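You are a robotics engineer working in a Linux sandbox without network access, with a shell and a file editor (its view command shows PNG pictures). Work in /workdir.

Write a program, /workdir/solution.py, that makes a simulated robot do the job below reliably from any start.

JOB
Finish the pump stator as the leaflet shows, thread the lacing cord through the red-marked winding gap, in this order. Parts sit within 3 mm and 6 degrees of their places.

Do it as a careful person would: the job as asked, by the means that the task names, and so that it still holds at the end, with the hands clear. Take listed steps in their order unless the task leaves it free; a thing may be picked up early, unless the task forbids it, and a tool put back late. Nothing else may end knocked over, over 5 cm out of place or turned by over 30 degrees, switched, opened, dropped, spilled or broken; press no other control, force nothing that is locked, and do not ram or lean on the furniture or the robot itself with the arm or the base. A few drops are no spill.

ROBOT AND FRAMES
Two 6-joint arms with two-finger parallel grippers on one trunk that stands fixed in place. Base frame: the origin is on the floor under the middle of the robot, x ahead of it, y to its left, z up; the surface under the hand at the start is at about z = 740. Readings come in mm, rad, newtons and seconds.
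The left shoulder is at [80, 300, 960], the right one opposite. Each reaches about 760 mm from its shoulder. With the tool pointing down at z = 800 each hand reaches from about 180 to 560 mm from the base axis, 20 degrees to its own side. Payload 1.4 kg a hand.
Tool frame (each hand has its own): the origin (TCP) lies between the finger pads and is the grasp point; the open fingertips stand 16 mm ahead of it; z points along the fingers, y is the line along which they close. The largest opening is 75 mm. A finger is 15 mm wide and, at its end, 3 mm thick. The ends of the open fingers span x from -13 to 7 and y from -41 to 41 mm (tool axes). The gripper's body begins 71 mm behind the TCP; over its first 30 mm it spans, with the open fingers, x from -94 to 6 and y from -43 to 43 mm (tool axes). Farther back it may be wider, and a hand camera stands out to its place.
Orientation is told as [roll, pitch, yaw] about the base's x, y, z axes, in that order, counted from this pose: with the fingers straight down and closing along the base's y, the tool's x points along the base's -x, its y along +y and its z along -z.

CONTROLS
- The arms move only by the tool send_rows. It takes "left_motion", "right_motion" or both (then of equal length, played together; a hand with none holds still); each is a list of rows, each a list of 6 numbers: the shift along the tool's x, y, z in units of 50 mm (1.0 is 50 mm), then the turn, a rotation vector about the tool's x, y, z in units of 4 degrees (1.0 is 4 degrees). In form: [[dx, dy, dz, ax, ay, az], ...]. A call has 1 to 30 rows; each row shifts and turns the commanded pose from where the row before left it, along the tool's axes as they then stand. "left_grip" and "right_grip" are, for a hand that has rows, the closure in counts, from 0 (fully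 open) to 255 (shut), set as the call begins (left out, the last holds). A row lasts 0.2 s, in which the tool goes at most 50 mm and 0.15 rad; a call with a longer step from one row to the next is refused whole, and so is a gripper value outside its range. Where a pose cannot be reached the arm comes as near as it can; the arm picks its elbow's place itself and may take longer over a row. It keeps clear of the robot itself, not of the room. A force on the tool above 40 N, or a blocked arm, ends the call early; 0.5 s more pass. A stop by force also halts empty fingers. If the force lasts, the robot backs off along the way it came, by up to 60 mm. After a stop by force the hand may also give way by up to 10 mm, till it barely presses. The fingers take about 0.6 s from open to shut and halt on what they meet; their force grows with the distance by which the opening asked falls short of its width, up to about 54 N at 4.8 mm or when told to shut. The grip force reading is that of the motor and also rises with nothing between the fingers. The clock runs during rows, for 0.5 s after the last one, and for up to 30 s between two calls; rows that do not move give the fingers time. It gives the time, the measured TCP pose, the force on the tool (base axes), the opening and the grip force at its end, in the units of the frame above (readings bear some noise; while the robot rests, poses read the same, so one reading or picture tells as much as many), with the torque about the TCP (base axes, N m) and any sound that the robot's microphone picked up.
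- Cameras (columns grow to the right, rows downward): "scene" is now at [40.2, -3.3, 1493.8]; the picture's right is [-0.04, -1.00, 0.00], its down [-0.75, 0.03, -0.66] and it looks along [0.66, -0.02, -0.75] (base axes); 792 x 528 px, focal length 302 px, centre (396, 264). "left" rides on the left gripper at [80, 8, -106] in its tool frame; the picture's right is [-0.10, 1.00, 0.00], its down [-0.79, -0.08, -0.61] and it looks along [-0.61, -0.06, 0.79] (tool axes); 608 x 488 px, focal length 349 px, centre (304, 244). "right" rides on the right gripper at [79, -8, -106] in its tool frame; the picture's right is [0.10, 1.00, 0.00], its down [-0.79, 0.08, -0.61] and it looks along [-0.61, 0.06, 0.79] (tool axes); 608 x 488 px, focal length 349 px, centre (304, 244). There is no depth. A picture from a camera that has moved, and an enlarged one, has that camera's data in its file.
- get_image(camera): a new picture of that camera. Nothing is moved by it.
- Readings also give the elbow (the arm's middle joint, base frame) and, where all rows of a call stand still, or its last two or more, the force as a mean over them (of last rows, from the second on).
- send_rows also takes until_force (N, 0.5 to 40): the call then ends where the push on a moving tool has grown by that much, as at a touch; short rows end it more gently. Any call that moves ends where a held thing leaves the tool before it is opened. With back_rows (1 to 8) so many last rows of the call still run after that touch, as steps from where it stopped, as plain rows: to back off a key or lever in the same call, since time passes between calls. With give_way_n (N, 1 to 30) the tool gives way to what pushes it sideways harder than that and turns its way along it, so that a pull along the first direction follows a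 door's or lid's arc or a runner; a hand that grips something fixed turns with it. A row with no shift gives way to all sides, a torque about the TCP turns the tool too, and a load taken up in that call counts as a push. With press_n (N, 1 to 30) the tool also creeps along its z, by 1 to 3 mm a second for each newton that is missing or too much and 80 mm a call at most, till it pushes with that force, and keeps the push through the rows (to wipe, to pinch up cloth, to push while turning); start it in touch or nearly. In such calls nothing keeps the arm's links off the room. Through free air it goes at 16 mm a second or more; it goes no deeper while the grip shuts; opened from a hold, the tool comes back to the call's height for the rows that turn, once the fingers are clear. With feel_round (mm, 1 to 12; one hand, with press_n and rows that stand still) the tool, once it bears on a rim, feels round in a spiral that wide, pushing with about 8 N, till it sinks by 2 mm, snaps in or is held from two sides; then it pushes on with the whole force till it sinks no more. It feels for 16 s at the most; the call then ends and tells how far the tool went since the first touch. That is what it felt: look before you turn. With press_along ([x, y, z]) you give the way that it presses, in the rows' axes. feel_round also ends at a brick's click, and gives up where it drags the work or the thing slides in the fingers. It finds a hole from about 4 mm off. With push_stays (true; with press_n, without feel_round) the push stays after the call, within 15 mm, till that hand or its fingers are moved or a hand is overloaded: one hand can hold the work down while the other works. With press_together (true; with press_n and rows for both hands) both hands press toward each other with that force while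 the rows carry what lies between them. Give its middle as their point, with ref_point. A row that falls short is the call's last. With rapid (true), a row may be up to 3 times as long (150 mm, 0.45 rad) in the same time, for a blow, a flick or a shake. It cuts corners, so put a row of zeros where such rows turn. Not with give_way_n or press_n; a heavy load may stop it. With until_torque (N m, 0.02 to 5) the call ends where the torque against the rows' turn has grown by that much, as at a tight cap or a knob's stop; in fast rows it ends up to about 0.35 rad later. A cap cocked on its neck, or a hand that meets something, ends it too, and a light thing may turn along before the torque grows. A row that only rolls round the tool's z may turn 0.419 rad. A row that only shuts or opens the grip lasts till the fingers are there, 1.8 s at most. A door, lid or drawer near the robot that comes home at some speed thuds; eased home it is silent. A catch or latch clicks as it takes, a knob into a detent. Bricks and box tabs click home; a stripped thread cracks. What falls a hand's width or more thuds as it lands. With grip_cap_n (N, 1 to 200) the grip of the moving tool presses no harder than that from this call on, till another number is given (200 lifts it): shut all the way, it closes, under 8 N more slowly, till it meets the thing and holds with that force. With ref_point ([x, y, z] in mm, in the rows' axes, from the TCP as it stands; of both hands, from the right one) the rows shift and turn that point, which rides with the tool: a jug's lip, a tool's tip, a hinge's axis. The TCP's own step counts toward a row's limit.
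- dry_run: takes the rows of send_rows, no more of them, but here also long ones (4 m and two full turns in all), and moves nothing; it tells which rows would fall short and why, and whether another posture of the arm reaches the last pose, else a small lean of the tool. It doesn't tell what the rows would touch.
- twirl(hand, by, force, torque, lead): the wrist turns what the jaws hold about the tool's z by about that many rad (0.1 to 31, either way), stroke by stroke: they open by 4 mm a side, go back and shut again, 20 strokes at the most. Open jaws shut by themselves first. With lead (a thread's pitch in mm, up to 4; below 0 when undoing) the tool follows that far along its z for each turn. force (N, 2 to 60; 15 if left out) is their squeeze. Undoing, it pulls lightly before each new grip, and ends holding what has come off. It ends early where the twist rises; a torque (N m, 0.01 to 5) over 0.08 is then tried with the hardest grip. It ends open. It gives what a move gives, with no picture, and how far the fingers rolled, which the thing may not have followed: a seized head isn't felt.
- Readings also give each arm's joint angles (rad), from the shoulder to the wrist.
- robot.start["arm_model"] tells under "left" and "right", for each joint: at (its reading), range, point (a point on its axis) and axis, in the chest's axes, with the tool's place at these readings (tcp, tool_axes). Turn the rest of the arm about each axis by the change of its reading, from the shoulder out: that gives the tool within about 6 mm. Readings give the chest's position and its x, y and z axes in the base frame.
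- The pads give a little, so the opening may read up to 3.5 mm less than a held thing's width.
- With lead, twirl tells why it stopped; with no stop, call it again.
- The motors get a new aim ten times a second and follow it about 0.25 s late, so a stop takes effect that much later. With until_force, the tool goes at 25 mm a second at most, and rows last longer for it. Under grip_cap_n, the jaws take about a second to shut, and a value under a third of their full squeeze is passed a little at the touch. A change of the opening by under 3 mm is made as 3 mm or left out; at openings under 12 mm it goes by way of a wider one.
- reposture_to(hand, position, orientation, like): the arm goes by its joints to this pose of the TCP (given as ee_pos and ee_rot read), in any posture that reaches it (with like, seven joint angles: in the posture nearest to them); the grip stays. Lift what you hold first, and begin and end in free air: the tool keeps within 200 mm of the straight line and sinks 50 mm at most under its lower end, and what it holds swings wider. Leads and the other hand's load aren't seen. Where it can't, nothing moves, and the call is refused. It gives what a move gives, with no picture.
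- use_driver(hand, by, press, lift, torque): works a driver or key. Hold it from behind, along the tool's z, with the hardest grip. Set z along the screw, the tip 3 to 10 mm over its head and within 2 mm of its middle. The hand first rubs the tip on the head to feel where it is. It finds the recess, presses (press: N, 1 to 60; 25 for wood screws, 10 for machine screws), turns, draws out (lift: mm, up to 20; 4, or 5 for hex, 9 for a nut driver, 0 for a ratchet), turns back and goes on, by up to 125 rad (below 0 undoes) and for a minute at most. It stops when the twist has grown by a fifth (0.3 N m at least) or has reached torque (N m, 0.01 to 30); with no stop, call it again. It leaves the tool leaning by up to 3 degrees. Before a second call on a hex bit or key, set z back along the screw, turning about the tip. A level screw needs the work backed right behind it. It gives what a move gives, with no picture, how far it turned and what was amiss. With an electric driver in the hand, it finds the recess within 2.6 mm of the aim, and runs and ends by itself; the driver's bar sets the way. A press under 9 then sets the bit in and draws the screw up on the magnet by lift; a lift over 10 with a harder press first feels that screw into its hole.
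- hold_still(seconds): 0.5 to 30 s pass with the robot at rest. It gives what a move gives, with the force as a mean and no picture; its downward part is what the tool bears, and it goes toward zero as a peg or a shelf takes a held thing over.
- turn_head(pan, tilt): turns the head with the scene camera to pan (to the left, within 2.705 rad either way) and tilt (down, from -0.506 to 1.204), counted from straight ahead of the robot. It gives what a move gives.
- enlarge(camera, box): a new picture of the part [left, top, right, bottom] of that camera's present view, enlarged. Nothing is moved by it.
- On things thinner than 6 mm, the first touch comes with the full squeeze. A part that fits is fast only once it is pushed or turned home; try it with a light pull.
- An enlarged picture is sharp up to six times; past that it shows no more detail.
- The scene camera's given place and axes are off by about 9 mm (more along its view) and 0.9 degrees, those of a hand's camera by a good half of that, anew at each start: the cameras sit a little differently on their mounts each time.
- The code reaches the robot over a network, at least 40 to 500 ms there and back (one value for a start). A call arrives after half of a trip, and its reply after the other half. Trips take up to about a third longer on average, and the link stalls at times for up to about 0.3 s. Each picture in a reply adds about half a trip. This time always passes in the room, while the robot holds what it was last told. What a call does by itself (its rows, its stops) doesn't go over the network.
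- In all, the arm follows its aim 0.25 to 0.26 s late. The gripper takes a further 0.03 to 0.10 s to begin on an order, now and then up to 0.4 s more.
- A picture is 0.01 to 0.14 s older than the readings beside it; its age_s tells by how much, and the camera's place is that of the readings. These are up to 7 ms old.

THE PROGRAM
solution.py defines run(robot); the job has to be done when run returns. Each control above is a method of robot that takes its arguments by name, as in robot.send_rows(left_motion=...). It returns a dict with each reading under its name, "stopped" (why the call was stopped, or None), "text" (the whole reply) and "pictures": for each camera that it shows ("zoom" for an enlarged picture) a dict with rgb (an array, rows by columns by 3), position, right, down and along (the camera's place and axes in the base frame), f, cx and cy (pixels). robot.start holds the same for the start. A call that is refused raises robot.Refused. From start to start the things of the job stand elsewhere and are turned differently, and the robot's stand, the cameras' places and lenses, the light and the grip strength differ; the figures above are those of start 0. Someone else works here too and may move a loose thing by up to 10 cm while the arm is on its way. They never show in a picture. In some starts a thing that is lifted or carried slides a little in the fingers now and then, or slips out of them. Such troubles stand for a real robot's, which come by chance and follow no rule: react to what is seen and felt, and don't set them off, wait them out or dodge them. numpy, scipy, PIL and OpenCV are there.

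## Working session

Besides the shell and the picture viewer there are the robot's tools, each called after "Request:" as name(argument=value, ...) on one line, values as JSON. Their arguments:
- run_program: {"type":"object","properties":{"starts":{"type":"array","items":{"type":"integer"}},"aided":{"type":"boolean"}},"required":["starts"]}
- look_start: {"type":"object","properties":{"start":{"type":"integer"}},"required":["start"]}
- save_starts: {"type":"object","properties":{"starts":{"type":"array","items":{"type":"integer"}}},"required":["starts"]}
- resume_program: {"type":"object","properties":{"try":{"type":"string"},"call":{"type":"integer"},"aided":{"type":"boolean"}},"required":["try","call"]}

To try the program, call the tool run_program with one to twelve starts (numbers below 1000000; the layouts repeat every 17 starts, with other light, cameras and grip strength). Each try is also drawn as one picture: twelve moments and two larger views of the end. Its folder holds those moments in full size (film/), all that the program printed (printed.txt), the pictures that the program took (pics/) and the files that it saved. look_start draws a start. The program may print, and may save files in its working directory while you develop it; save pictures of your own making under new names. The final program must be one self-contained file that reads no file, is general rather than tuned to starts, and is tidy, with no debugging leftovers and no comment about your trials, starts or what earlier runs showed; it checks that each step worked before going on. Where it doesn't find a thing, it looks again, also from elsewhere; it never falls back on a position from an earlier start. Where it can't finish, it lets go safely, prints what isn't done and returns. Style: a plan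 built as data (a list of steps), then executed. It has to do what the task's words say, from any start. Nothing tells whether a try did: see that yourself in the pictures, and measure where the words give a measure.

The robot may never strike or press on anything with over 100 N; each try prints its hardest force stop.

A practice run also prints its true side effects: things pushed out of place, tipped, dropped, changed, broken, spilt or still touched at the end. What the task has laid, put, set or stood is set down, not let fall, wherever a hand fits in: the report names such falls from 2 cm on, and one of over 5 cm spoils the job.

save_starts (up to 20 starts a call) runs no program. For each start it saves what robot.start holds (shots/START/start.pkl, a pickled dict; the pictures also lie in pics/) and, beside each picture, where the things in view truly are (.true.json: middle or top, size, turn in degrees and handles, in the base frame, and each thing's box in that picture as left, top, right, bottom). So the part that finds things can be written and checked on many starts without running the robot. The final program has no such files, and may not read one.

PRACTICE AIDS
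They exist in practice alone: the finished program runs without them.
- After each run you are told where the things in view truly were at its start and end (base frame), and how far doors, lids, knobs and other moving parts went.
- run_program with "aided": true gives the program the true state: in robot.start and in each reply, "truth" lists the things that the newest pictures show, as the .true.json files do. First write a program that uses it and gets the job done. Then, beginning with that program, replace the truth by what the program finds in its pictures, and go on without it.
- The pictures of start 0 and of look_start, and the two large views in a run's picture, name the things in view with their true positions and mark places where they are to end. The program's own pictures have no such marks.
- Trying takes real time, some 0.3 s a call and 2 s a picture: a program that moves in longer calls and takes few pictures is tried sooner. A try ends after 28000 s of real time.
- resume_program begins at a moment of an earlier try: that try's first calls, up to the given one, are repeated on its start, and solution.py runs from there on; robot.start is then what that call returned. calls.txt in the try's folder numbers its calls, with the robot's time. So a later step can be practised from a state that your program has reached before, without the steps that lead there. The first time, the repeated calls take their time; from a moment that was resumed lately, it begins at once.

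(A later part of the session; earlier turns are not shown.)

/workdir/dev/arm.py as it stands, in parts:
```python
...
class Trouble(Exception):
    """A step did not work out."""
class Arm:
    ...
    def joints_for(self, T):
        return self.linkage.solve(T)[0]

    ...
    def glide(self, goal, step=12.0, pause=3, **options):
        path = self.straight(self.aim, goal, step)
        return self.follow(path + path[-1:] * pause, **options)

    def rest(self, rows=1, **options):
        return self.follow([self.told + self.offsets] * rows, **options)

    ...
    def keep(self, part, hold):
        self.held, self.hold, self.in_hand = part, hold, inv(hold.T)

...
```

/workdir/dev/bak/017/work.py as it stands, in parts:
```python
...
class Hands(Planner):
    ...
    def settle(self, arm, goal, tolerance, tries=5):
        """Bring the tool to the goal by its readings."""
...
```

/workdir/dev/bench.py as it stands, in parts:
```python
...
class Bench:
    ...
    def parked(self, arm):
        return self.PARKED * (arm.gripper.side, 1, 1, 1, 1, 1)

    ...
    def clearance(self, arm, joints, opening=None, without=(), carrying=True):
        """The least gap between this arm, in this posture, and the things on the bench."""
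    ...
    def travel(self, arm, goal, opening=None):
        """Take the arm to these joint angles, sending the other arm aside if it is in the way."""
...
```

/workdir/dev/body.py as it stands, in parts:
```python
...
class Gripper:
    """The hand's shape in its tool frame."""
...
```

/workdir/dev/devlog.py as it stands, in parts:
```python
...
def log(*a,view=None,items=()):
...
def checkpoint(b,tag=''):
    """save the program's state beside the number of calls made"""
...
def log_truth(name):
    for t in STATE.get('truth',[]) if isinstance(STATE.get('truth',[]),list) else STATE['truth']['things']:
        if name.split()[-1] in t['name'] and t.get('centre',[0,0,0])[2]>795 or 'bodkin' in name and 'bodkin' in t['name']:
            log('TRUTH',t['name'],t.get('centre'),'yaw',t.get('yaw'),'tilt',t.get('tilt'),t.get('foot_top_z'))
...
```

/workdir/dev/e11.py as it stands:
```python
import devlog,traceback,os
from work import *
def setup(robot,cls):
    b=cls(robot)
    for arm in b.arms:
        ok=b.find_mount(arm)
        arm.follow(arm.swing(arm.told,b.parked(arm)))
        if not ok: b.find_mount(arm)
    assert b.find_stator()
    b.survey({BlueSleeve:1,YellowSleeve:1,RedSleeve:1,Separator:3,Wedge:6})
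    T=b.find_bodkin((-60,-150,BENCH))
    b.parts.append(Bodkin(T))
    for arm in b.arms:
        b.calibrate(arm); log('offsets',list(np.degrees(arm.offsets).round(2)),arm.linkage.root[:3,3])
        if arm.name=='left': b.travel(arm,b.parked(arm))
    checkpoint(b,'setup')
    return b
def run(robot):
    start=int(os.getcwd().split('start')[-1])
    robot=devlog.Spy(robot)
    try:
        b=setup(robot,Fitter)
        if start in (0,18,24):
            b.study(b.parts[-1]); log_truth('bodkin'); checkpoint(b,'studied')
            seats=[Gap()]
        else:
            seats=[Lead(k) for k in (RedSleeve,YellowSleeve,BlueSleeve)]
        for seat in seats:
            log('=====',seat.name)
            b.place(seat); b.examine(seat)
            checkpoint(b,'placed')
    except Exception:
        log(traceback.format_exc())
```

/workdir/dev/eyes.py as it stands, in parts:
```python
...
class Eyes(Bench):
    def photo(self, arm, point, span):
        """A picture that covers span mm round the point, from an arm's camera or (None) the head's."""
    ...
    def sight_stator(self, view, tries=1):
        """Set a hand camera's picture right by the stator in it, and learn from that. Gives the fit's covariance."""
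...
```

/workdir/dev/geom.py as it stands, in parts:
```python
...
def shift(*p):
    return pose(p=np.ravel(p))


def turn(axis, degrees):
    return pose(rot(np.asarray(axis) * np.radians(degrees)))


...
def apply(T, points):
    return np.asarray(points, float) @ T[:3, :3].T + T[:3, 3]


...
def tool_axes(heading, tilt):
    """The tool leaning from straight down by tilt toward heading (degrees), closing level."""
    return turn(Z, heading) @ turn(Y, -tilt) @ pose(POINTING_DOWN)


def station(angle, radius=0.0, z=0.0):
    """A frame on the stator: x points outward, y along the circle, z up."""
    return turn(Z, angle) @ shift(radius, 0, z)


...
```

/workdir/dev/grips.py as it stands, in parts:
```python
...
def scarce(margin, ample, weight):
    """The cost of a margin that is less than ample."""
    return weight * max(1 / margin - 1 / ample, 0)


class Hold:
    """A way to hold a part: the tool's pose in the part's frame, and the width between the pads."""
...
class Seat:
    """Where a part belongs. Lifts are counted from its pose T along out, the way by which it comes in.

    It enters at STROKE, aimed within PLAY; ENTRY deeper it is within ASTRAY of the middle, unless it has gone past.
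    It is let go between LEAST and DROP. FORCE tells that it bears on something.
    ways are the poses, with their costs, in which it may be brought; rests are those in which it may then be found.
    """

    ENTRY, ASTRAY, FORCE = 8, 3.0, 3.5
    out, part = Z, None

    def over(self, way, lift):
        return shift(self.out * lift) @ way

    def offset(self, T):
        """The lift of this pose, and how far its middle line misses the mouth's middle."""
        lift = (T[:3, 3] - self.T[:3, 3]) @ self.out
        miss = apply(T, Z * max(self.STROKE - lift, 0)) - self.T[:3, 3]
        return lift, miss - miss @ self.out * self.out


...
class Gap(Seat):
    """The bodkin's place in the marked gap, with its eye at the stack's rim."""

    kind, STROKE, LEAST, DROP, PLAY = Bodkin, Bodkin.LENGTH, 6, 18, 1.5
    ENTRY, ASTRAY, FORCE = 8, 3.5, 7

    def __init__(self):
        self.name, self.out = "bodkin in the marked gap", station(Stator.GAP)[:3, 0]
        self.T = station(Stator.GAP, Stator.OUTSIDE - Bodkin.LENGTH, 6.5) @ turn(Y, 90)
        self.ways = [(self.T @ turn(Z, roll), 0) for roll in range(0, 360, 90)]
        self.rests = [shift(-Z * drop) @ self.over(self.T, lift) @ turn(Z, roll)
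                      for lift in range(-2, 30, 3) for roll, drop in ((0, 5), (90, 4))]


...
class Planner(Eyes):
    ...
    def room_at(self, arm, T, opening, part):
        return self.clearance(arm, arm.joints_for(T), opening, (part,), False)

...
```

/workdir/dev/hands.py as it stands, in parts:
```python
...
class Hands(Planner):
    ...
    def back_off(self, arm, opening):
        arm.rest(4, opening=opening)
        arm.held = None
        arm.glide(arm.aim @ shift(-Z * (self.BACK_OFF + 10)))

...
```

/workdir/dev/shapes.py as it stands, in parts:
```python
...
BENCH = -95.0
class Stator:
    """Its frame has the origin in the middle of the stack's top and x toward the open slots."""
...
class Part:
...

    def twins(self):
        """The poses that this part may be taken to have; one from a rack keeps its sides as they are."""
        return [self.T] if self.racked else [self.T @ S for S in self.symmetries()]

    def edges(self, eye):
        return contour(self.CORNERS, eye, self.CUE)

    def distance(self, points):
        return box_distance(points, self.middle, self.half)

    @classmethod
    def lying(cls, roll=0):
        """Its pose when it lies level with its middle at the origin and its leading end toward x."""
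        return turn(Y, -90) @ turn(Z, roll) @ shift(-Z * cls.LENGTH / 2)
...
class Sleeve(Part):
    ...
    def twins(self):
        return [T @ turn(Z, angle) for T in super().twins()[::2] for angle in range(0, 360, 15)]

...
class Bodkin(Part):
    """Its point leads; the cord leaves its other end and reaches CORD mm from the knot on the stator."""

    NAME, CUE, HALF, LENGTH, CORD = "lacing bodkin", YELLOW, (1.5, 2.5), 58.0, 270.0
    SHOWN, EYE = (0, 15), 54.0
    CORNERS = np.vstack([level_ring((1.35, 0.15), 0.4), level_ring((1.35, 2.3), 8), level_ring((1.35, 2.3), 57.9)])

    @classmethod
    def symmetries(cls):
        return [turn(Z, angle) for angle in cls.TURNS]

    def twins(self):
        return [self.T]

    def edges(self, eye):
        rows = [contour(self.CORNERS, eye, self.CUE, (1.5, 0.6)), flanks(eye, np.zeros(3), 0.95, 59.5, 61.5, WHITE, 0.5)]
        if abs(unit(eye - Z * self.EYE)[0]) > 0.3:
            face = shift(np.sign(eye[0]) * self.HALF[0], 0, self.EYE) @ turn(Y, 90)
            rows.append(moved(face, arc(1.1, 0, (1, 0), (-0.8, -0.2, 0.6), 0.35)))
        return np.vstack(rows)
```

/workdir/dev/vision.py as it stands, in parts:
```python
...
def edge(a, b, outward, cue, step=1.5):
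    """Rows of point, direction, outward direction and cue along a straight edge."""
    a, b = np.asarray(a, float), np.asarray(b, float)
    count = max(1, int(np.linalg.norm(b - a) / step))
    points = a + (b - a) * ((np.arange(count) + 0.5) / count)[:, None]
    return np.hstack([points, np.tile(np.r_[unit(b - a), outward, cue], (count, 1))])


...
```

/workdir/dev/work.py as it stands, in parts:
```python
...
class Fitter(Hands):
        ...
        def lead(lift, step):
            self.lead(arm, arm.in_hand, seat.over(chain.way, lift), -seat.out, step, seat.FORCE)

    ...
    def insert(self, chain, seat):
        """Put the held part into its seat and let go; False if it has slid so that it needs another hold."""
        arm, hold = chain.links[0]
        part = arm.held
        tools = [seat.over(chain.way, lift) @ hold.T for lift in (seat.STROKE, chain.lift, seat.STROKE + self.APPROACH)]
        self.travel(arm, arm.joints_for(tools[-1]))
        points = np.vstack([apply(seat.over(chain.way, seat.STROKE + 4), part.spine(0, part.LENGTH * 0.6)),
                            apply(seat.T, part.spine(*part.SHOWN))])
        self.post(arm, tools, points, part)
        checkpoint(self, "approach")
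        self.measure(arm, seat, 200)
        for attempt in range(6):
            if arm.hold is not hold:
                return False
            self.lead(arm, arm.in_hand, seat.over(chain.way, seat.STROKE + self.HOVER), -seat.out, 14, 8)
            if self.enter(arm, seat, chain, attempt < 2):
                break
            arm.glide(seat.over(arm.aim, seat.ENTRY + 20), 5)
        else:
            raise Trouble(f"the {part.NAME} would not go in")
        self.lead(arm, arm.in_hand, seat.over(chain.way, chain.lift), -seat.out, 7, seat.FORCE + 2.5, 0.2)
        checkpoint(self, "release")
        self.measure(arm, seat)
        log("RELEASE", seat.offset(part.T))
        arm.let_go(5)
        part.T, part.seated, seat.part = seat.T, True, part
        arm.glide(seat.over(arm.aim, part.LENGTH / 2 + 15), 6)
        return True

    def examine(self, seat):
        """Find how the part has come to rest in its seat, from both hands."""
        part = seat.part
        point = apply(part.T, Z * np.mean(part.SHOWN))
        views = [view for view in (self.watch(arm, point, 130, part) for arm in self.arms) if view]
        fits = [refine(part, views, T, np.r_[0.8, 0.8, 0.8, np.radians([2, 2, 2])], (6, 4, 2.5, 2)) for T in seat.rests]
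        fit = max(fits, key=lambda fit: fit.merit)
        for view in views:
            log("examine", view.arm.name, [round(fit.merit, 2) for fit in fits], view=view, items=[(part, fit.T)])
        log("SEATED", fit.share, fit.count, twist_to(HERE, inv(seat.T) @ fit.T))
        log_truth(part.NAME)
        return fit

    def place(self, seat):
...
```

```bash
cd /workdir/dev; python3 - <<'EOF'
s=open('grips.py').read()
s=s.replace("It is let go between LEAST and DROP. FORCE tells that it bears on something.","It is let go between LEAST and DROP, and the hand goes back by RETREAT. FORCE tells that it bears on something.")
s=s.replace("ENTRY, ASTRAY, FORCE = 8, 3.0, 3.5","ENTRY, ASTRAY, FORCE, RETREAT = 8, 3.0, 3.5, 40")
s=s.replace("ENTRY, ASTRAY, FORCE = 8, 3.5, 7","ASTRAY, FORCE, RETREAT = 3.5, 7, 17")
s=s.replace("out, part = Z, None","out, part, arm = Z, None, None")
open('grips.py','w').write(s)
s=open('work.py').read()
s=s.replace("arm.glide(seat.over(arm.aim, part.LENGTH / 2 + 15), 6)","arm.glide(seat.over(arm.aim, seat.RETREAT), 6)")
s=s.replace("part.T, part.seated, seat.part = seat.T, True, part","part.seated, seat.part, seat.arm = True, part, arm")
s=s.replace("point = apply(part.T, Z * np.mean(part.SHOWN))","point = apply(seat.T, Z * np.mean(part.SHOWN))")
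s=s.replace('''        log_truth(part.NAME)
''','''        log_truth(part.NAME)
        part.T = fit.T
''')
open('work.py','w').write(s)
s=open('shapes.py').read()
s=s.replace("SHOWN, EYE = (0, 15), 54.0","SHOWN, EYE = (0, 15), 54.0")
s=s.replace('''    def twins(self):
        return [self.T]

''','''    def twins(self):
        return [self.T]

    @property
    def tail(self):
        return apply(self.T, Z * self.LENGTH)

    @property
    def width(self):
        """Its width as it lies, flat or on edge."""
        return 2 * self.HALF[int(abs(self.T[2, 0]) > 0.7)]

''')
open('shapes.py','w').write(s)
EOF
cat > lace.py <<'EOF'
from work import *

# ---------------------------------------------------------------- threading the cord


class Lacer(Fitter):
    PULL = 10.0

    def push_on(self, seat):
        """Pinch the cord just behind the bodkin, and push the bodkin in as far as the stack's rim lets the fingers."""
        arm, part = seat.arm, seat.part
        corner = shift(Gripper.BACK[1][-1], 0, Gripper.TIP) @ inv(tool_axes(0, 54))
        start = shift(part.tail * (1, 1, 0) + 3 * seat.out + Z) @ turn(Z, Stator.GAP + 180)
        goal = station(Stator.GAP, Stator.OUTSIDE - 0.5, 1) @ turn(Z, 180)
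        self.settle(arm, start @ inv(corner), 1.5)
        log("pinch", view=self.photo(arm.partner, part.tail, 120))
        arm.rest(5, opening=0)
        log("cord", arm.opening)
        self.lead(arm, corner, goal, -seat.out, 4, seat.FORCE)
        log("pushed", view=self.photo(arm.partner, part.centre, 120))
        arm.rest(4, opening=12)
        arm.glide(seat.over(arm.aim, 10), 5)

    def point_hold(self, arm, part):
        """The hold that gets most of the bodkin's point where it stands out into the bore."""
        heading = np.degrees(np.arctan2(*-part.T[1::-1, 2]))
        options = []
        for reach, tilt in itertools.product(range(6, 17), range(16, 46, 3)):
            tool = shift(apply(part.T, Z * reach)) @ tool_axes(heading, tilt) @ shift(-Gripper.FRONT, 0, 4.5 - Gripper.TIP)
            spare = arm.spare(np.array([tool, shift(Z * 60) @ tool])).min()
            gap = self.room_at(arm, tool, part.width + 8, part) if spare > 5 else 0
            if gap > 0.5:
                options.append((scarce(gap, 3.5, 14) + scarce(spare, 45, 60) - reach, Hold(inv(part.T) @ tool, part.width)))
                log("  option", reach, tilt, gap, spare) if options[-1][0] <= min(o[0] for o in options) else None
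        if not options:
            raise Trouble("the bodkin's point can't be reached")
        return min(options, key=lambda option: option[0])[1]

    def take_point(self, seat):
        arm, part = seat.arm, seat.part
        hold = self.point_hold(arm, part)
        tool = part.T @ hold.T
        arm.glide(shift(Z * 30 + seat.out * 10) @ arm.aim, 8)
        self.travel(arm, arm.joints_for(shift(Z * 40) @ tool), hold.width + 8)
        self.sight_stator(self.photo(arm, Z * 20, 170), 12)
        self.lead(arm, HERE, shift(Z * 12) @ tool, -Z, 10)
        self.sight_stator(self.photo(arm, Z * 20, 150), 4)
        self.lead(arm, HERE, tool, -Z, 4)
        log("astride", view=self.photo(arm.partner, part.T[:3, 3], 100), items=[(part, part.T)])
        arm.rest(5, opening=0)
        log("closed", arm.opening)
        if arm.opening < 0.7:
            arm.rest(4, opening=hold.width + 8)
            arm.glide(shift(Z * 40) @ arm.aim, 8)
            raise Trouble("the fingers missed the bodkin's point")
        arm.keep(part, Hold(inv(part.T) @ arm.tool, hold.width))

    def pull(self, arm, goal):
        if not arm.glide(goal @ inv(arm.in_hand), 5, until_force=self.PULL):
            raise Trouble(f"the cord would not run: {arm.stopped}")
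        arm.held.T = arm.tool @ arm.in_hand
        log("pulled", arm.held.tail, arm.force, arm.opening, view=self.photo(arm.partner, (arm.held.tail + (-50, -50, 0)) / 2, 260))

    def resting_place(self, arm):
        """A free spot on the bench for the held bodkin, its eye near the gap."""
        part = arm.held
        level = shift(-part.tail) @ part.T
        exit = station(Stator.GAP, Stator.OUTSIDE)[:3, 3]
        options = []
        for angle, radius, yaw in itertools.product(range(160, 250, 10), range(110, 170, 10), range(-60, 91, 15)):
            T = shift(station(angle, radius, BENCH + 2)[:3, 3]) @ turn(Z, yaw) @ level
            if arm.spare(np.array([T, shift(Z * 150) @ T]) @ inv(arm.in_hand)).min() > 20:
                options.append((np.linalg.norm(apply(T, Z * (part.LENGTH + 40)) - exit) + abs(yaw) / 5, len(options), T))
        for _, _, T in sorted(options):
            if all(self.clearance(arm, arm.joints_for(shift(Z * up) @ T @ inv(arm.in_hand))) > 12 for up in (20, 50, 80, 110, 150)):
                return T
        raise Trouble("there is no place to lay the bodkin")

    def draw_through(self, seat):
        arm, part = seat.arm, seat.part
        self.pull(arm, shift(Z * 3 - seat.out * (part.tail @ seat.out - 34)) @ part.T)
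        self.pull(arm, shift(Z * 60) @ part.T)
        self.pull(arm, shift(Z * 90) @ part.T)
        checkpoint(self, "drawn")
        place = self.resting_place(arm)
        log("place", apply(place, Z * 58), place[:3, 2])
        self.pull(arm, shift(Z * 170) @ place)
        self.pull(arm, shift(Z * 20) @ place)
        self.lead(arm, arm.in_hand, shift(-Z * 8) @ place, -Z, 3)
        part.T = place
        self.back_off(arm, 20)
EOF
python3 - <<'EOF'
s=open('/workdir/dev/e11.py').read()
s=s.replace("from work import *","from lace import *").replace("setup(robot,Fitter)","setup(robot,Lacer)").replace("if start in (0,18,24):","if start in (0,18,24,1,4,7,13):")
s=s.replace("""            checkpoint(b,'placed')
""","""            b.seat=seat; checkpoint(b,'placed')
            if isinstance(seat,Gap):
                b.push_on(seat); b.examine(seat); checkpoint(b,'pushed')
                b.take_point(seat); checkpoint(b,'taken'); b.draw_through(seat)
                b.travel(seat.arm,b.parked(seat.arm)); log('end',view=b.photo(None,np.array([-70,-30,-50.]),300)); log_truth('bodkin')
""")
open('/workdir/dev/e11.py','w').write(s)
EOF
./py -c "
import e11
from lace import *
c=shift(Gripper.BACK[1][-1], 0, Gripper.TIP) @ inv(tool_axes(0, 54)); T=inv(c); print(apply(T,(-4.2,0,16)),apply(T,(7,0,16)),apply(T,(-24,0,-1)),T[:3,2])"
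```

```text
[0. 0. 0.] [-6.58  0.   -9.06] [-2.12  0.   26.01] [ 0.81  0.   -0.59]
```

Request:
run_program(starts=[0,18,24], aided=true)

```text
start 0: the program ran to its end; ended at 221 s after 111 calls; force stops 0; side effects: ws bodkin is still touched; picture: runs/019_start0/film.png
truly, at the start (base frame, mm): slot wedge middle [546.0, 365.0, 779.0], turned -90.0 degrees; slot wedge middle [546.0, 329.0, 779.0], turned -90.0 degrees; slot wedge middle [546.0, 293.0, 779.0], turned -90.0 degrees; slot wedge middle [546.0, 257.0, 779.0], turned -90.0 degrees; slot wedge middle [546.0, 221.0, 779.0], turned -90.0 degrees; slot wedge middle [546.0, 185.0, 779.0], turned -90.0 degrees; phase separator middle [525.0, -200.0, 766.0], turned -90.0 degrees; phase separator middle [525.0, -248.0, 766.0], turned -90.0 degrees; phase separator middle [525.0, -296.0, 766.0], turned -90.0 degrees; blue lead sleeve middle [525.0, -345.0, 782.0], turned -90.0 degrees; lacing cord middle [500.0, -54.0, 772.0]; red-marked winding gap top [554.0, 4.0, 843.0], turned -45.0 degrees; lacing bodkin middle [517.0, -105.0, 755.0], turned -91.0 degrees; yellow patch lead middle [500.0, 549.0, 743.0]; blue patch lead middle [600.0, 549.0, 743.0]; blue plug middle [626.0, 660.0, 746.0], turned 0.0 degrees
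truly, at the end (base frame, mm): slot wedge middle [546.0, 365.0, 779.0], turned -90.0 degrees; slot wedge middle [546.0, 329.0, 779.0], turned -90.0 degrees; slot wedge middle [546.0, 293.0, 779.0], turned -90.0 degrees; slot wedge middle [546.0, 257.0, 779.0], turned -90.0 degrees; slot wedge middle [546.0, 221.0, 779.0], turned -90.0 degrees; slot wedge middle [546.0, 185.0, 779.0], turned -90.0 degrees; yellow lead sleeve middle [525.0, -419.0, 782.0], turned -90.0 degrees; lacing cord middle [513.0, -12.0, 789.0]; red-marked winding gap top [554.0, 4.0, 843.0], turned -45.0 degrees; lacing bodkin middle [566.0, 17.0, 838.0], turned -135.0 degrees; pump stator leaflet middle [893.0, -47.0, 873.0], turned -84.0 degrees; yellow patch lead middle [500.0, 549.0, 743.0]; yellow plug middle [474.0, 660.0, 746.0], turned 0.0 degrees; yellow plug middle [526.0, 660.0, 746.0], turned 0.0 degrees; blue patch lead middle [600.0, 549.0, 743.0]; blue plug middle [574.0, 660.0, 746.0], turned 0.0 degrees

start 18: the program ran to its end; ended at 114 s after 37 calls; force stops 0; side effects: none; picture: runs/019_start18/film.png
truly, at the start (base frame, mm): slot wedge middle [496.0, 365.0, 779.0], turned -90.0 degrees; slot wedge middle [496.0, 329.0, 779.0], turned -90.0 degrees; slot wedge middle [496.0, 293.0, 779.0], turned -90.0 degrees; slot wedge middle [496.0, 257.0, 779.0], turned -90.0 degrees; slot wedge middle [496.0, 221.0, 779.0], turned -90.0 degrees; slot wedge middle [496.0, 185.0, 779.0], turned -90.0 degrees; phase separator middle [475.0, -200.0, 766.0], turned -90.0 degrees; phase separator middle [475.0, -248.0, 766.0], turned -90.0 degrees; phase separator middle [475.0, -296.0, 766.0], turned -90.0 degrees; red lead sleeve middle [475.0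, -382.0, 782.0], turned -90.0 degrees; yellow lead sleeve middle [475.0, -419.0, 782.0], turned -90.0 degrees; blue lead sleeve middle [475.0, -345.0, 782.0], turned -90.0 degrees; lacing cord middle [454.0, -55.0, 772.0]; red-marked winding gap top [504.0, 4.0, 843.0], turned -45.0 degrees; lacing bodkin middle [488.0, -113.0, 746.0], turned -91.0 degrees; yellow patch lead middle [450.0, 549.0, 743.0]
truly, at the end (base frame, mm): slot wedge middle [496.0, 365.0, 779.0], turned -90.0 degrees; slot wedge middle [496.0, 329.0, 779.0], turned -90.0 degrees; slot wedge middle [496.0, 293.0, 779.0], turned -90.0 degrees; slot wedge middle [496.0, 257.0, 779.0], turned -90.0 degrees; slot wedge middle [496.0, 221.0, 779.0], turned -90.0 degrees; slot wedge middle [496.0, 185.0, 779.0], turned -90.0 degrees; phase separator middle [475.0, -200.0, 766.0], turned -90.0 degrees; phase separator middle [475.0, -248.0, 766.0], turned -90.0 degrees; phase separator middle [475.0, -296.0, 766.0], turned -90.0 degrees; lacing cord middle [454.0, -55.0, 772.0]; red-marked winding gap top [504.0, 4.0, 843.0], turned -45.0 degrees; lacing bodkin middle [488.0, -113.0, 746.0], turned -91.0 degrees; yellow patch lead middle [450.0, 549.0, 743.0]; pump stator leaflet middle [770.0, 58.0, 873.0], turned -95.0 degrees; yellow plug middle [424.0, 660.0, 746.0], turned 0.0 degrees; yellow plug middle [476.0, 660.0, 746.0], turned 0.0 degrees

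start 24: the program ran to its end; ended at 179 s after 92 calls; force stops 0; side effects: ws cord is still touched; picture: runs/019_start24/film.png
truly, at the start (base frame, mm): slot wedge middle [446.0, 465.0, 779.0], turned -90.0 degrees; slot wedge middle [446.0, 429.0, 779.0], turned -90.0 degrees; slot wedge middle [446.0, 393.0, 779.0], turned -90.0 degrees; slot wedge middle [446.0, 357.0, 779.0], turned -90.0 degrees; slot wedge middle [446.0, 321.0, 779.0], turned -90.0 degrees; slot wedge middle [446.0, 285.0, 779.0], turned -90.0 degrees; phase separator middle [425.0, -100.0, 766.0], turned -90.0 degrees; phase separator middle [425.0, -148.0, 766.0], turned -90.0 degrees; phase separator middle [425.0, -196.0, 766.0], turned -90.0 degrees; red lead sleeve middle [425.0, -282.0, 782.0], turned -90.0 degrees; yellow lead sleeve middle [425.0, -319.0, 782.0], turned -90.0 degrees; blue lead sleeve middle [425.0, -245.0, 782.0], turned -90.0 degrees; lacing cord middle [400.0, 45.0, 773.0]; red-marked winding gap top [454.0, 104.0, 843.0], turned -45.0 degrees; lacing bodkin middle [419.0, -19.0, 755.0], turned -89.0 degrees; pump stator leaflet middle [764.0, 241.0, 873.0], turned -82.0 degrees
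truly, at the end (base frame, mm): slot wedge middle [446.0, 465.0, 779.0], turned -90.0 degrees; slot wedge middle [446.0, 429.0, 779.0], turned -90.0 degrees; slot wedge middle [446.0, 393.0, 779.0], turned -90.0 degrees; slot wedge middle [446.0, 357.0, 779.0], turned -90.0 degrees; slot wedge middle [446.0, 321.0, 779.0], turned -90.0 degrees; slot wedge middle [446.0, 285.0, 779.0], turned -90.0 degrees; lacing cord middle [417.0, 86.0, 790.0]; red-marked winding gap top [454.0, 104.0, 843.0], turned -45.0 degrees; lacing bodkin middle [466.0, 117.0, 836.0], turned -128.0 degrees; pump stator leaflet middle [764.0, 241.0, 873.0], turned -82.0 degrees; yellow patch lead middle [400.0, 649.0, 743.0]
```

```bash
cd /workdir/runs; awk '/CHECKPOINT 3. setup|CHECKPOINT 2. setup/,0' 019_start0/log.txt | grep -v "settle\|TRUTH sl\|option\|\^\^\|File\|~~" | cut -c1-230 | awk '!/  lead/ || NR%3==0'
```

```text
  111 c30 t91 CHECKPOINT 30 setup 
  111 c30 t91 vantage right 1.00 1 [ 47.52  -1.93 181.31] 
  116 c32 t95 study [(0, (0.68), (0.76), ([ -80.4, -149.3,  -80.2]), ([ 1.  , -0.01,  0.02])), (0, (0.61), (0.73), ([ -80.4, -150.5,  -78.9]), ([ 0.03, -1.  , -0.01])), (0, (0.45), (0.49), ([ -79.8, -151.7,  -77.8]), ([ 1.  ,  0. 
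  116 c32 t95 vantage right 1.00 1 [-185.56    4.69  125.72] 
  124 c34 t101 study [((0.68), (0.69), (0.76), ([ -80.7, -149.4,  -81.1]), ([ 1.  , -0.01,  0.  ])), ((0.61), (0.48), (0.5), ([ -81. , -149.6,  -80.6]), ([ 0.02, -1.  ,  0.  ])), ((0.59), (0.33), (0.32), ([ -81.1, -151.3,  -80.6])
  124 c34 t101 TRUTH lacing bodkin [517.0, -105.0, 755.0] yaw -91.00 tilt 0 [754.0, 757.0] 
  124 c34 t101 CHECKPOINT 34 studied 
  124 c34 t101 ===== bodkin in the marked gap 
  128 c34 t101 chain 8.43 [('right', 10)] 15.00 
  128 c34 t101 vantage right 1.00 1 [  51.51 -110.04  149.77] 
  136 c36 t111 look right lacing bodkin 0.91 111 [ 2.03 -0.83 -2.48 -0.33  0.08 -0.04] [0.42 1.05 1.26] [ov15]
  140 c39 t116 look right lacing bodkin 0.87 111 [-1.92  0.13 -0.11 -0.44  0.07  0.15] [0.15 1.39 0.48] [ov16]
  145 c42 t121 closed 3.50 [-0.92 -0.81 -0.43  0.25 -0.26 -0.14] [-1.98 -0.53  0.52] 
  152 c44 t124 held lacing bodkin 0.79 27 [ 1.15 -0.08 -0.43  0.06 -0.5   0.17] [ov17]
  154 c44 t124 chain 4.54 [('right', 102)] 15.00 
  167 c45 t130 vantage left 0.65 1 [-120.39  273.56   82.21] 
  179 c47 t135 stator left 0.70 235 [-3.81 -0.11 -1.09 -0.23  0.19 -0.01] [ov18]
  179 c47 t135 CHECKPOINT 47 approach 
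  183 c48 t135 stator right 0.82 51 [-1.83  1.99 -1.53  0.    0.13  0.14] [ov19]
  183 c48 t135 held lacing bodkin 0.79 27 [ 1.15 -0.14 -0.48  0.04 -0.46  0.21] [ov20]
  186 c49 t135 stator left 0.62 108 [-0.27  0.33  0.05 -0.   -0.    0.03] [ov21]
  186 c49 t135 watched 0.96 85 [ 1.71  0.85 -0.63  0.3  -0.02 -0.09] [ov22]
  190 c50 t140   lead 13.56 [-1.26  1.26 -4.18] lag [ 0.49  0.65 -2.16] [-2.63 -1.6  -0.35] 
  201 c53 t144   lead 1.14 [-0.22  0.22 -0.42] lag [ 0.9   0.89 -2.22] [-2.82 -1.76 -0.31] 
  202 c54 t144 stator right 0.80 57 [-0.11  1.09 -0.1   0.02 -0.    0.02] [ov23]
  202 c54 t144   wide 0.70 23 [ 2.73 -0.04 -0.83  0.05 -2.27  0.18] 
  202 c54 t144 held lacing bodkin 0.65 22 [ 1.19 -0.11 -0.42  0.02 -0.51  0.15] [ov24]
  205 c55 t144 stator left 0.54 45 [-1.04 -0.49  0.15  0.    0.04 -0.06] [ov25]
  206 c55 t144 watched 0.94 83 [ 0.93  0.77 -0.54 -0.08 -0.13 -0.16] [ov26]
  206 c55 t144   lead 8.44 [-0.72  0.72 -0.25] lag [ 0.9   0.89 -2.22] [-2.82 -1.76 -0.31] 
  215 c58 t149   lead 0.53 [ 0.23 -0.23  0.45] lag [ 1.47  0.85 -1.37] [-3.25 -1.59 -0.51] 
  216 c59 t149 stator right 0.84 56 [ 0.36  0.17  0.11 -0.02 -0.03  0.01] [ov27]
  216 c59 t149 held lacing bodkin 0.74 26 [ 1.23 -0.11 -0.43  0.01 -0.55  0.12] [ov28]
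  219 c60 t149 stator left 0.57 50 [-1.03 -0.44  0.15 -0.    0.05 -0.06] [ov29]
  219 c60 t149 watched 0.94 79 [-0.91 -0.32 -0.33 -0.23 -0.05  0.2 ] [ov30]
  219 c60 t149 AT 6.73 [-0.71  0.71 -0.44] 
  219 c60 t149 CHECKPOINT 60 mouth 
  226 c62 t153   lead 7.89 [-0.13  0.13  1.23] lag [ 0.54  0.62 -0.99] [-2.69 -1.86 -0.3 ] 
  238 c65 t157   lead -0.12 [-0.1   0.1  -0.14] lag [ 0.62  0.53 -1.84] [-3.12 -1.68 -0.09] 
  239 c66 t157 stator right 0.81 60 [ 0.09 -0.41 -0.01  0.04 -0.11  0.1 ] [ov31]
  239 c66 t157 held lacing bodkin 0.85 29 [ 1.13 -0.16 -0.43 -0.01 -0.43  0.17] [ov32]
  242 c67 t157 stator left 0.52 50 [-1.06 -0.47  0.16 -0.    0.05 -0.06] [ov33]
  242 c67 t157 watched 0.87 48 [ 0.19  0.29 -0.15 -0.05 -0.16 -0.01] [ov34]
  242 c67 t157 ENTRY True -9.26 [-0.06  0.06 -0.02] 
  242 c67 t157   lead 33.74 [ 0.06 -0.06 -0.08] lag [ 0.62  0.53 -1.84] [-3.12 -1.68 -0.09] 
  254 c70 t163   lead 12.95 [-0.16  0.16 -0.64] lag [ 0.5   0.94 -2.53] [-2.93 -2.12 -0.04] 
  264 c73 t167   lead 1.16 [ 0.09 -0.09 -0.33] lag [ 0.93  1.02 -2.51] [-3.46 -2.03 -0.45] 
  264 c73 t167 CHECKPOINT 73 release 
  266 c74 t167 stator right 0.67 84 [ 0.09  0.04  0.39  0.07 -0.07  0.15] [ov35]
  266 c74 t167 held lacing bodkin 0.74 26 [ 1.18 -0.08 -0.42  0.03 -0.5   0.12] [ov36]
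  269 c75 t167 stator left 0.32 37 [-0.63  0.29  0.19 -0.02  0.04  0.16] [ov37]
  269 c75 t167   wide 0.55 0.44 -> 0.55 0.44 [ 0.01  0.01 -0.25  0.02 -0.02 -0.  ] 
  269 c75 t167 watched 0.55 6 [ 0.21  0.33 -0.26 -0.    0.03  0.03] [ov38]
  269 c75 t167 RELEASE ((16.510287025583096), ([-0.28,  0.28, -0.28])) 
  277 c78 t172 stator left 0.54 105 [ 0.1  -0.08 -0.01  0.02 -0.03  0.08] [ov39]
  279 c79 t172 stator right 0.76 83 [ 1.26 -2.02  0.11  0.   -0.11 -0.04] [ov40]
  280 c79 t172 examine left [(0.32), (0.38), (0.24), (0.21), (0.25), (0.19), (0.4), (0.25), (0.32), (0.26), (0.3), (0.19), (0.46), (0.25), (0.34), (0.17), (0.27), (0.17), (0.28), (0.21), (0.3), (0.26)] [ov41]
  280 c79 t172 examine right [(0.32), (0.38), (0.24), (0.21), (0.25), (0.19), (0.4), (0.25), (0.32), (0.26), (0.3), (0.19), (0.46), (0.25), (0.34), (0.17), (0.27), (0.17), (0.28), (0.21), (0.3), (0.26)] [ov42]
  280 c79 t172 SEATED 0.58 30 [ 5.01  0.08 15.83 -0.26  0.64  0.06] 
  280 c79 t172 TRUTH lacing bodkin [552.0, 2.0, 836.0] yaw -138.00 tilt 0 [835.0, 838.0] 
  280 c79 t172 CHECKPOINT 79 placed 
  286 c82 t177 pinch [ov43]
  289 c83 t180 cord 0.00 
  292 c84 t181   lead 15.22 [-0.21  0.21 -5.25] lag [ 0.98  0.2  -2.21] [-2.27 -1.18  0.87] 
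  303 c87 t185   lead 2.53 [ 0.03 -0.03 -2.53] lag [ 0.24 -0.   -3.61] [-1.78 -1.14  0.03] 
  310 c90 t187 pushed [ov44]
  317 c93 t191 stator left 0.57 109 [ 0.24 -0.1  -0.04  0.02 -0.03  0.06] [ov45]
  319 c94 t191 stator right 0.87 75 [ 0.33  0.18  0.28 -0.13 -0.15  0.13] [ov46]
  320 c94 t191 examine left [(0.42), (0.54), (0.26), (0.2), (0.18), (0.19), (0.17), (0.13), (0.21), (0.23), (0.21), (0.28), (0.17), (0.21), (0.17), (0.23), (0.22), (0.21), (0.21), (0.18), (0.19), (0.16)] [ov47]
  320 c94 t191 examine right [(0.42), (0.54), (0.26), (0.2), (0.18), (0.19), (0.17), (0.13), (0.21), (0.23), (0.21), (0.28), (0.17), (0.21), (0.17), (0.23), (0.22), (0.21), (0.21), (0.18), (0.19), (0.16)] [ov48]
  320 c94 t191 SEATED 0.68 28 [ 4.1  -0.04 -2.46  0.76  0.2  90.02] 
  320 c94 t191 TRUTH lacing bodkin [564.0, 16.0, 837.0] yaw -137.00 tilt 90 [835.0, 840.0] 
  320 c94 t191 CHECKPOINT 94 pushed 
  331 c98 t204 stator right 0.61 252 [ 0.22  2.19  0.9   0.18 -0.09  0.38] [ov49]
  331 c98 t204   lead 29.88 [0.15 2.63 0.  ] lag [-0.6   1.24 -3.06] [-5.19 -3.08 -0.95] 
  335 c101 t209   lead 6.22 [ 0.69 -0.24  0.  ] lag [ 1.26  0.87 -4.31] [-2.89 -2.16  0.6 ] 
  338 c104 t213   lead -3.81 [0.65 0.01 0.  ] lag [ 0.92  0.4  -0.31] [3.27 1.55 0.46] 
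  339 c105 t213 stator right 0.71 101 [-0.92  0.5  -0.1  -0.04 -0.01 -0.01] [ov50]
  341 c106 t215   lead 4.58 [-0.06  0.44  0.  ] lag [ 0.97  0.63 -0.61] [1.51 0.64 0.86] 
  346 c109 t218 astride [ov51]
  351 c110 t220 closed 2.00 
  351 c110 t220 CHECKPOINT 110 taken 
  354 c111 t221 STOPPED stopped in row 2 (right hand): the force on the tool changed by as much as was asked; the commanded pose now lies on the row's line, as far along as the tool got 
  354 c111 t221 Traceback (most recent call last):
    b.take_point(seat); checkpoint(b,'taken'); b.draw_through(seat)
    self.pull(arm, shift(Z * 3 - seat.out * (part.tail @ seat.out - 34)) @ part.T)
    raise Trouble(f"the cord would not run: {arm.stopped}")
arm.Trouble: the cord would not run: stopped in row 2 (right hand): the force on the tool changed by as much as was asked; the commanded pose now lies on the row's line, as far along as the tool got
 
```

```bash
cd /workdir/runs; grep "study\|look\|Lost\|Trouble" 019_start18/log.txt | cut -c1-400; echo; awk '/CHECKPOINT .* release/,0' 019_start24/log.txt | grep -v "settle\|TRUTH sl\|option\|\^\^\|File\|~~" | cut -c1-200
```

```text
  118 c31 t89 study [(0, (0.31), (0.4), ([ -59.9, -158.6,  -84.6]), ([ 1.  ,  0.01, -0.02])), (0, (0.63), (0.88), ([ -59.5, -156.9,  -84.5]), ([ 0.04, -1.  , -0.01])), (0, (0.3), (0.36), ([ -60.6, -157.2,  -82.8]), ([1.  , 0.  , 0.03])), (0, (0.74), (0.93), ([ -59.8, -158.9,  -84.9]), ([-0.09, -1.  ,  0.01]))] [ov13]
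  126 c33 t94 study [((0.74), (0.51), (0.65), ([ -61.2, -158.3,  -92.3]), ([-0.08, -1.  , -0.02])), ((0.63), (0.48), (0.61), ([ -60.5, -157.8,  -91.8]), ([ 0.04, -1.  , -0.06])), ((0.31), (0.51), (0.66), ([ -61. , -158.5,  -90.1]), ([ 1.  , -0.01, -0.  ])), ((0.3), (0.39), (0.51), ([ -61.7, -157.1,  -89.6]), ([1.  , 0.  , 0.02]))] [ov14]
  153 c35 t112 look right lacing bodkin 0.43 45 [ 0.1  -0.89  0.49  0.97 -0.03 -0.67] [0.9  0.48 1.79] [ov15]
  156 c37 t114 look right lacing bodkin 0.43 44 [ 0.46 -1.63 -1.17 -0.44 -0.11 -1.17] [0.87 0.65 1.83] [ov16]
    raise Lost(part)
hands.Lost: the lacing bodkin is not where it should be

  259 c72 t158 CHECKPOINT 72 release 
  261 c73 t158 stator right 0.71 103 [ 0.77 -1.12  0.78  0.04  0.03 -0.03] [ov35]
  261 c73 t158   wide 0.55 6 [ 2.68 -0.   -0.48 -0.   -0.96 -0.  ] 
  261 c73 t158 held lacing bodkin 0.00 0 [-1.06 -0.27 -1.4   0.02  3.09 -0.46] [ov36]
  263 c74 t158 stator left 0.62 143 [ 0.    0.13  0.05  0.06  0.06 -0.01] [ov37]
  264 c74 t158   wide 0.83 0.68 -> 0.85 0.68 [-0.52 -0.53 -0.58 -0.3   0.35 -0.02] 
  264 c74 t158 watched 0.83 38 [-0.52 -0.48 -0.55 -0.27  0.36  0.01] [ov38]
  264 c74 t158 RELEASE ((13.231346423226594), ([-1.2 ,  1.2 ,  0.01])) 
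  274 c77 t163 stator left 0.69 288 [ 0.1  -0.19 -0.45 -0.01  0.    0.19] [ov39]
  275 c78 t163 stator right 0.77 88 [-0.74  0.46  0.13  0.01 -0.   -0.  ] [ov40]
  276 c78 t163 examine left [(0.2), (0.2), (0.28), (0.25), (0.28), (0.24), (0.26), (0.32), (0.39), (0.41), (0.6), (0.49), (0.44), (0.48), (0.35), (0.46), (0.32), (0.39), (0.3), (0.38), (0.33), (0.39)]
  276 c78 t163 examine right [(0.2), (0.2), (0.28), (0.25), (0.28), (0.24), (0.26), (0.32), (0.39), (0.41), (0.6), (0.49), (0.44), (0.48), (0.35), (0.46), (0.32), (0.39), (0.3), (0.38), (0.33), (0.39)
  276 c78 t163 SEATED 0.72 60 [ 5.37 -0.2  12.38 -0.77  0.13 -0.03] 
  276 c78 t163 TRUTH lacing bodkin [453.0, 105.0, 836.0] yaw -135.00 tilt 0 [835.0, 838.0] 
  276 c78 t163 CHECKPOINT 78 placed 
  280 c81 t167 pinch [ov43]
  284 c82 t169 cord 0.00 
  284 c82 t169   lead 14.83 [-0.15  0.15 -2.08] lag [-0.84 -2.8  -5.01] [-0.14  0.16  1.19] 
  287 c83 t170   lead 13.73 [-0.33  0.33  3.64] lag [ 0.92 -0.52 -0.65] [-2.51 -2.    0.77] 
  289 c84 t172   lead 8.40 [-0.27  0.27 -0.13] lag [-0.11 -1.29 -2.13] [-1.17 -1.15  0.67] 
  292 c85 t173   lead 5.33 [-0.27  0.27 -0.39] lag [ 0.37 -0.49 -2.5 ] [-3.19 -3.02  0.7 ] 
  295 c86 t174   lead 1.65 [-0.42  0.42 -1.57] lag [-0.64 -0.86 -3.82] [-2.33 -1.99  1.12] 
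  298 c87 t175   lead -0.27 [ 0.01 -0.01 -1.06] lag [-0.65 -1.21 -4.2 ] [-1.8  -1.31  1.17] 
  299 c88 t175 pushed [ov44]
  308 c91 t179 stator left 0.66 278 [-0.02 -0.   -0.   -0.05 -0.    0.03] [ov45]
  309 c92 t179 stator right 0.82 56 [ 0.91 -0.15  0.07  0.   -0.01  0.02] [ov46]
  310 c92 t179 examine left [(0.29), (0.2), (0.3), (0.24), (0.27), (0.22), (0.28), (0.21), (0.26), (0.31), (0.36), (0.36), (0.33), (0.35), (0.31), (0.36), (0.28), (0.31), (0.18), (0.27), (0.22), (0.24
  310 c92 t179 examine right [(0.29), (0.2), (0.3), (0.24), (0.27), (0.22), (0.28), (0.21), (0.26), (0.31), (0.36), (0.36), (0.33), (0.35), (0.31), (0.36), (0.28), (0.31), (0.18), (0.27), (0.22), (0.2
  310 c92 t179 SEATED 0.38 30 [ 4.57 -0.54 13.24 -0.79  0.07 89.99] 
  310 c92 t179 TRUTH lacing bodkin [466.0, 117.0, 836.0] yaw -128.00 tilt 180 [835.0, 838.0] 
  310 c92 t179 CHECKPOINT 92 pushed 
  310 c92 t179 Traceback (most recent call last):
    b.take_point(seat); checkpoint(b,'taken'); b.draw_through(seat)
    hold = self.point_hold(arm, part)
    raise Trouble("the bodkin's point can't be reached")
arm.Trouble: the bodkin's point can't be reached
 
```

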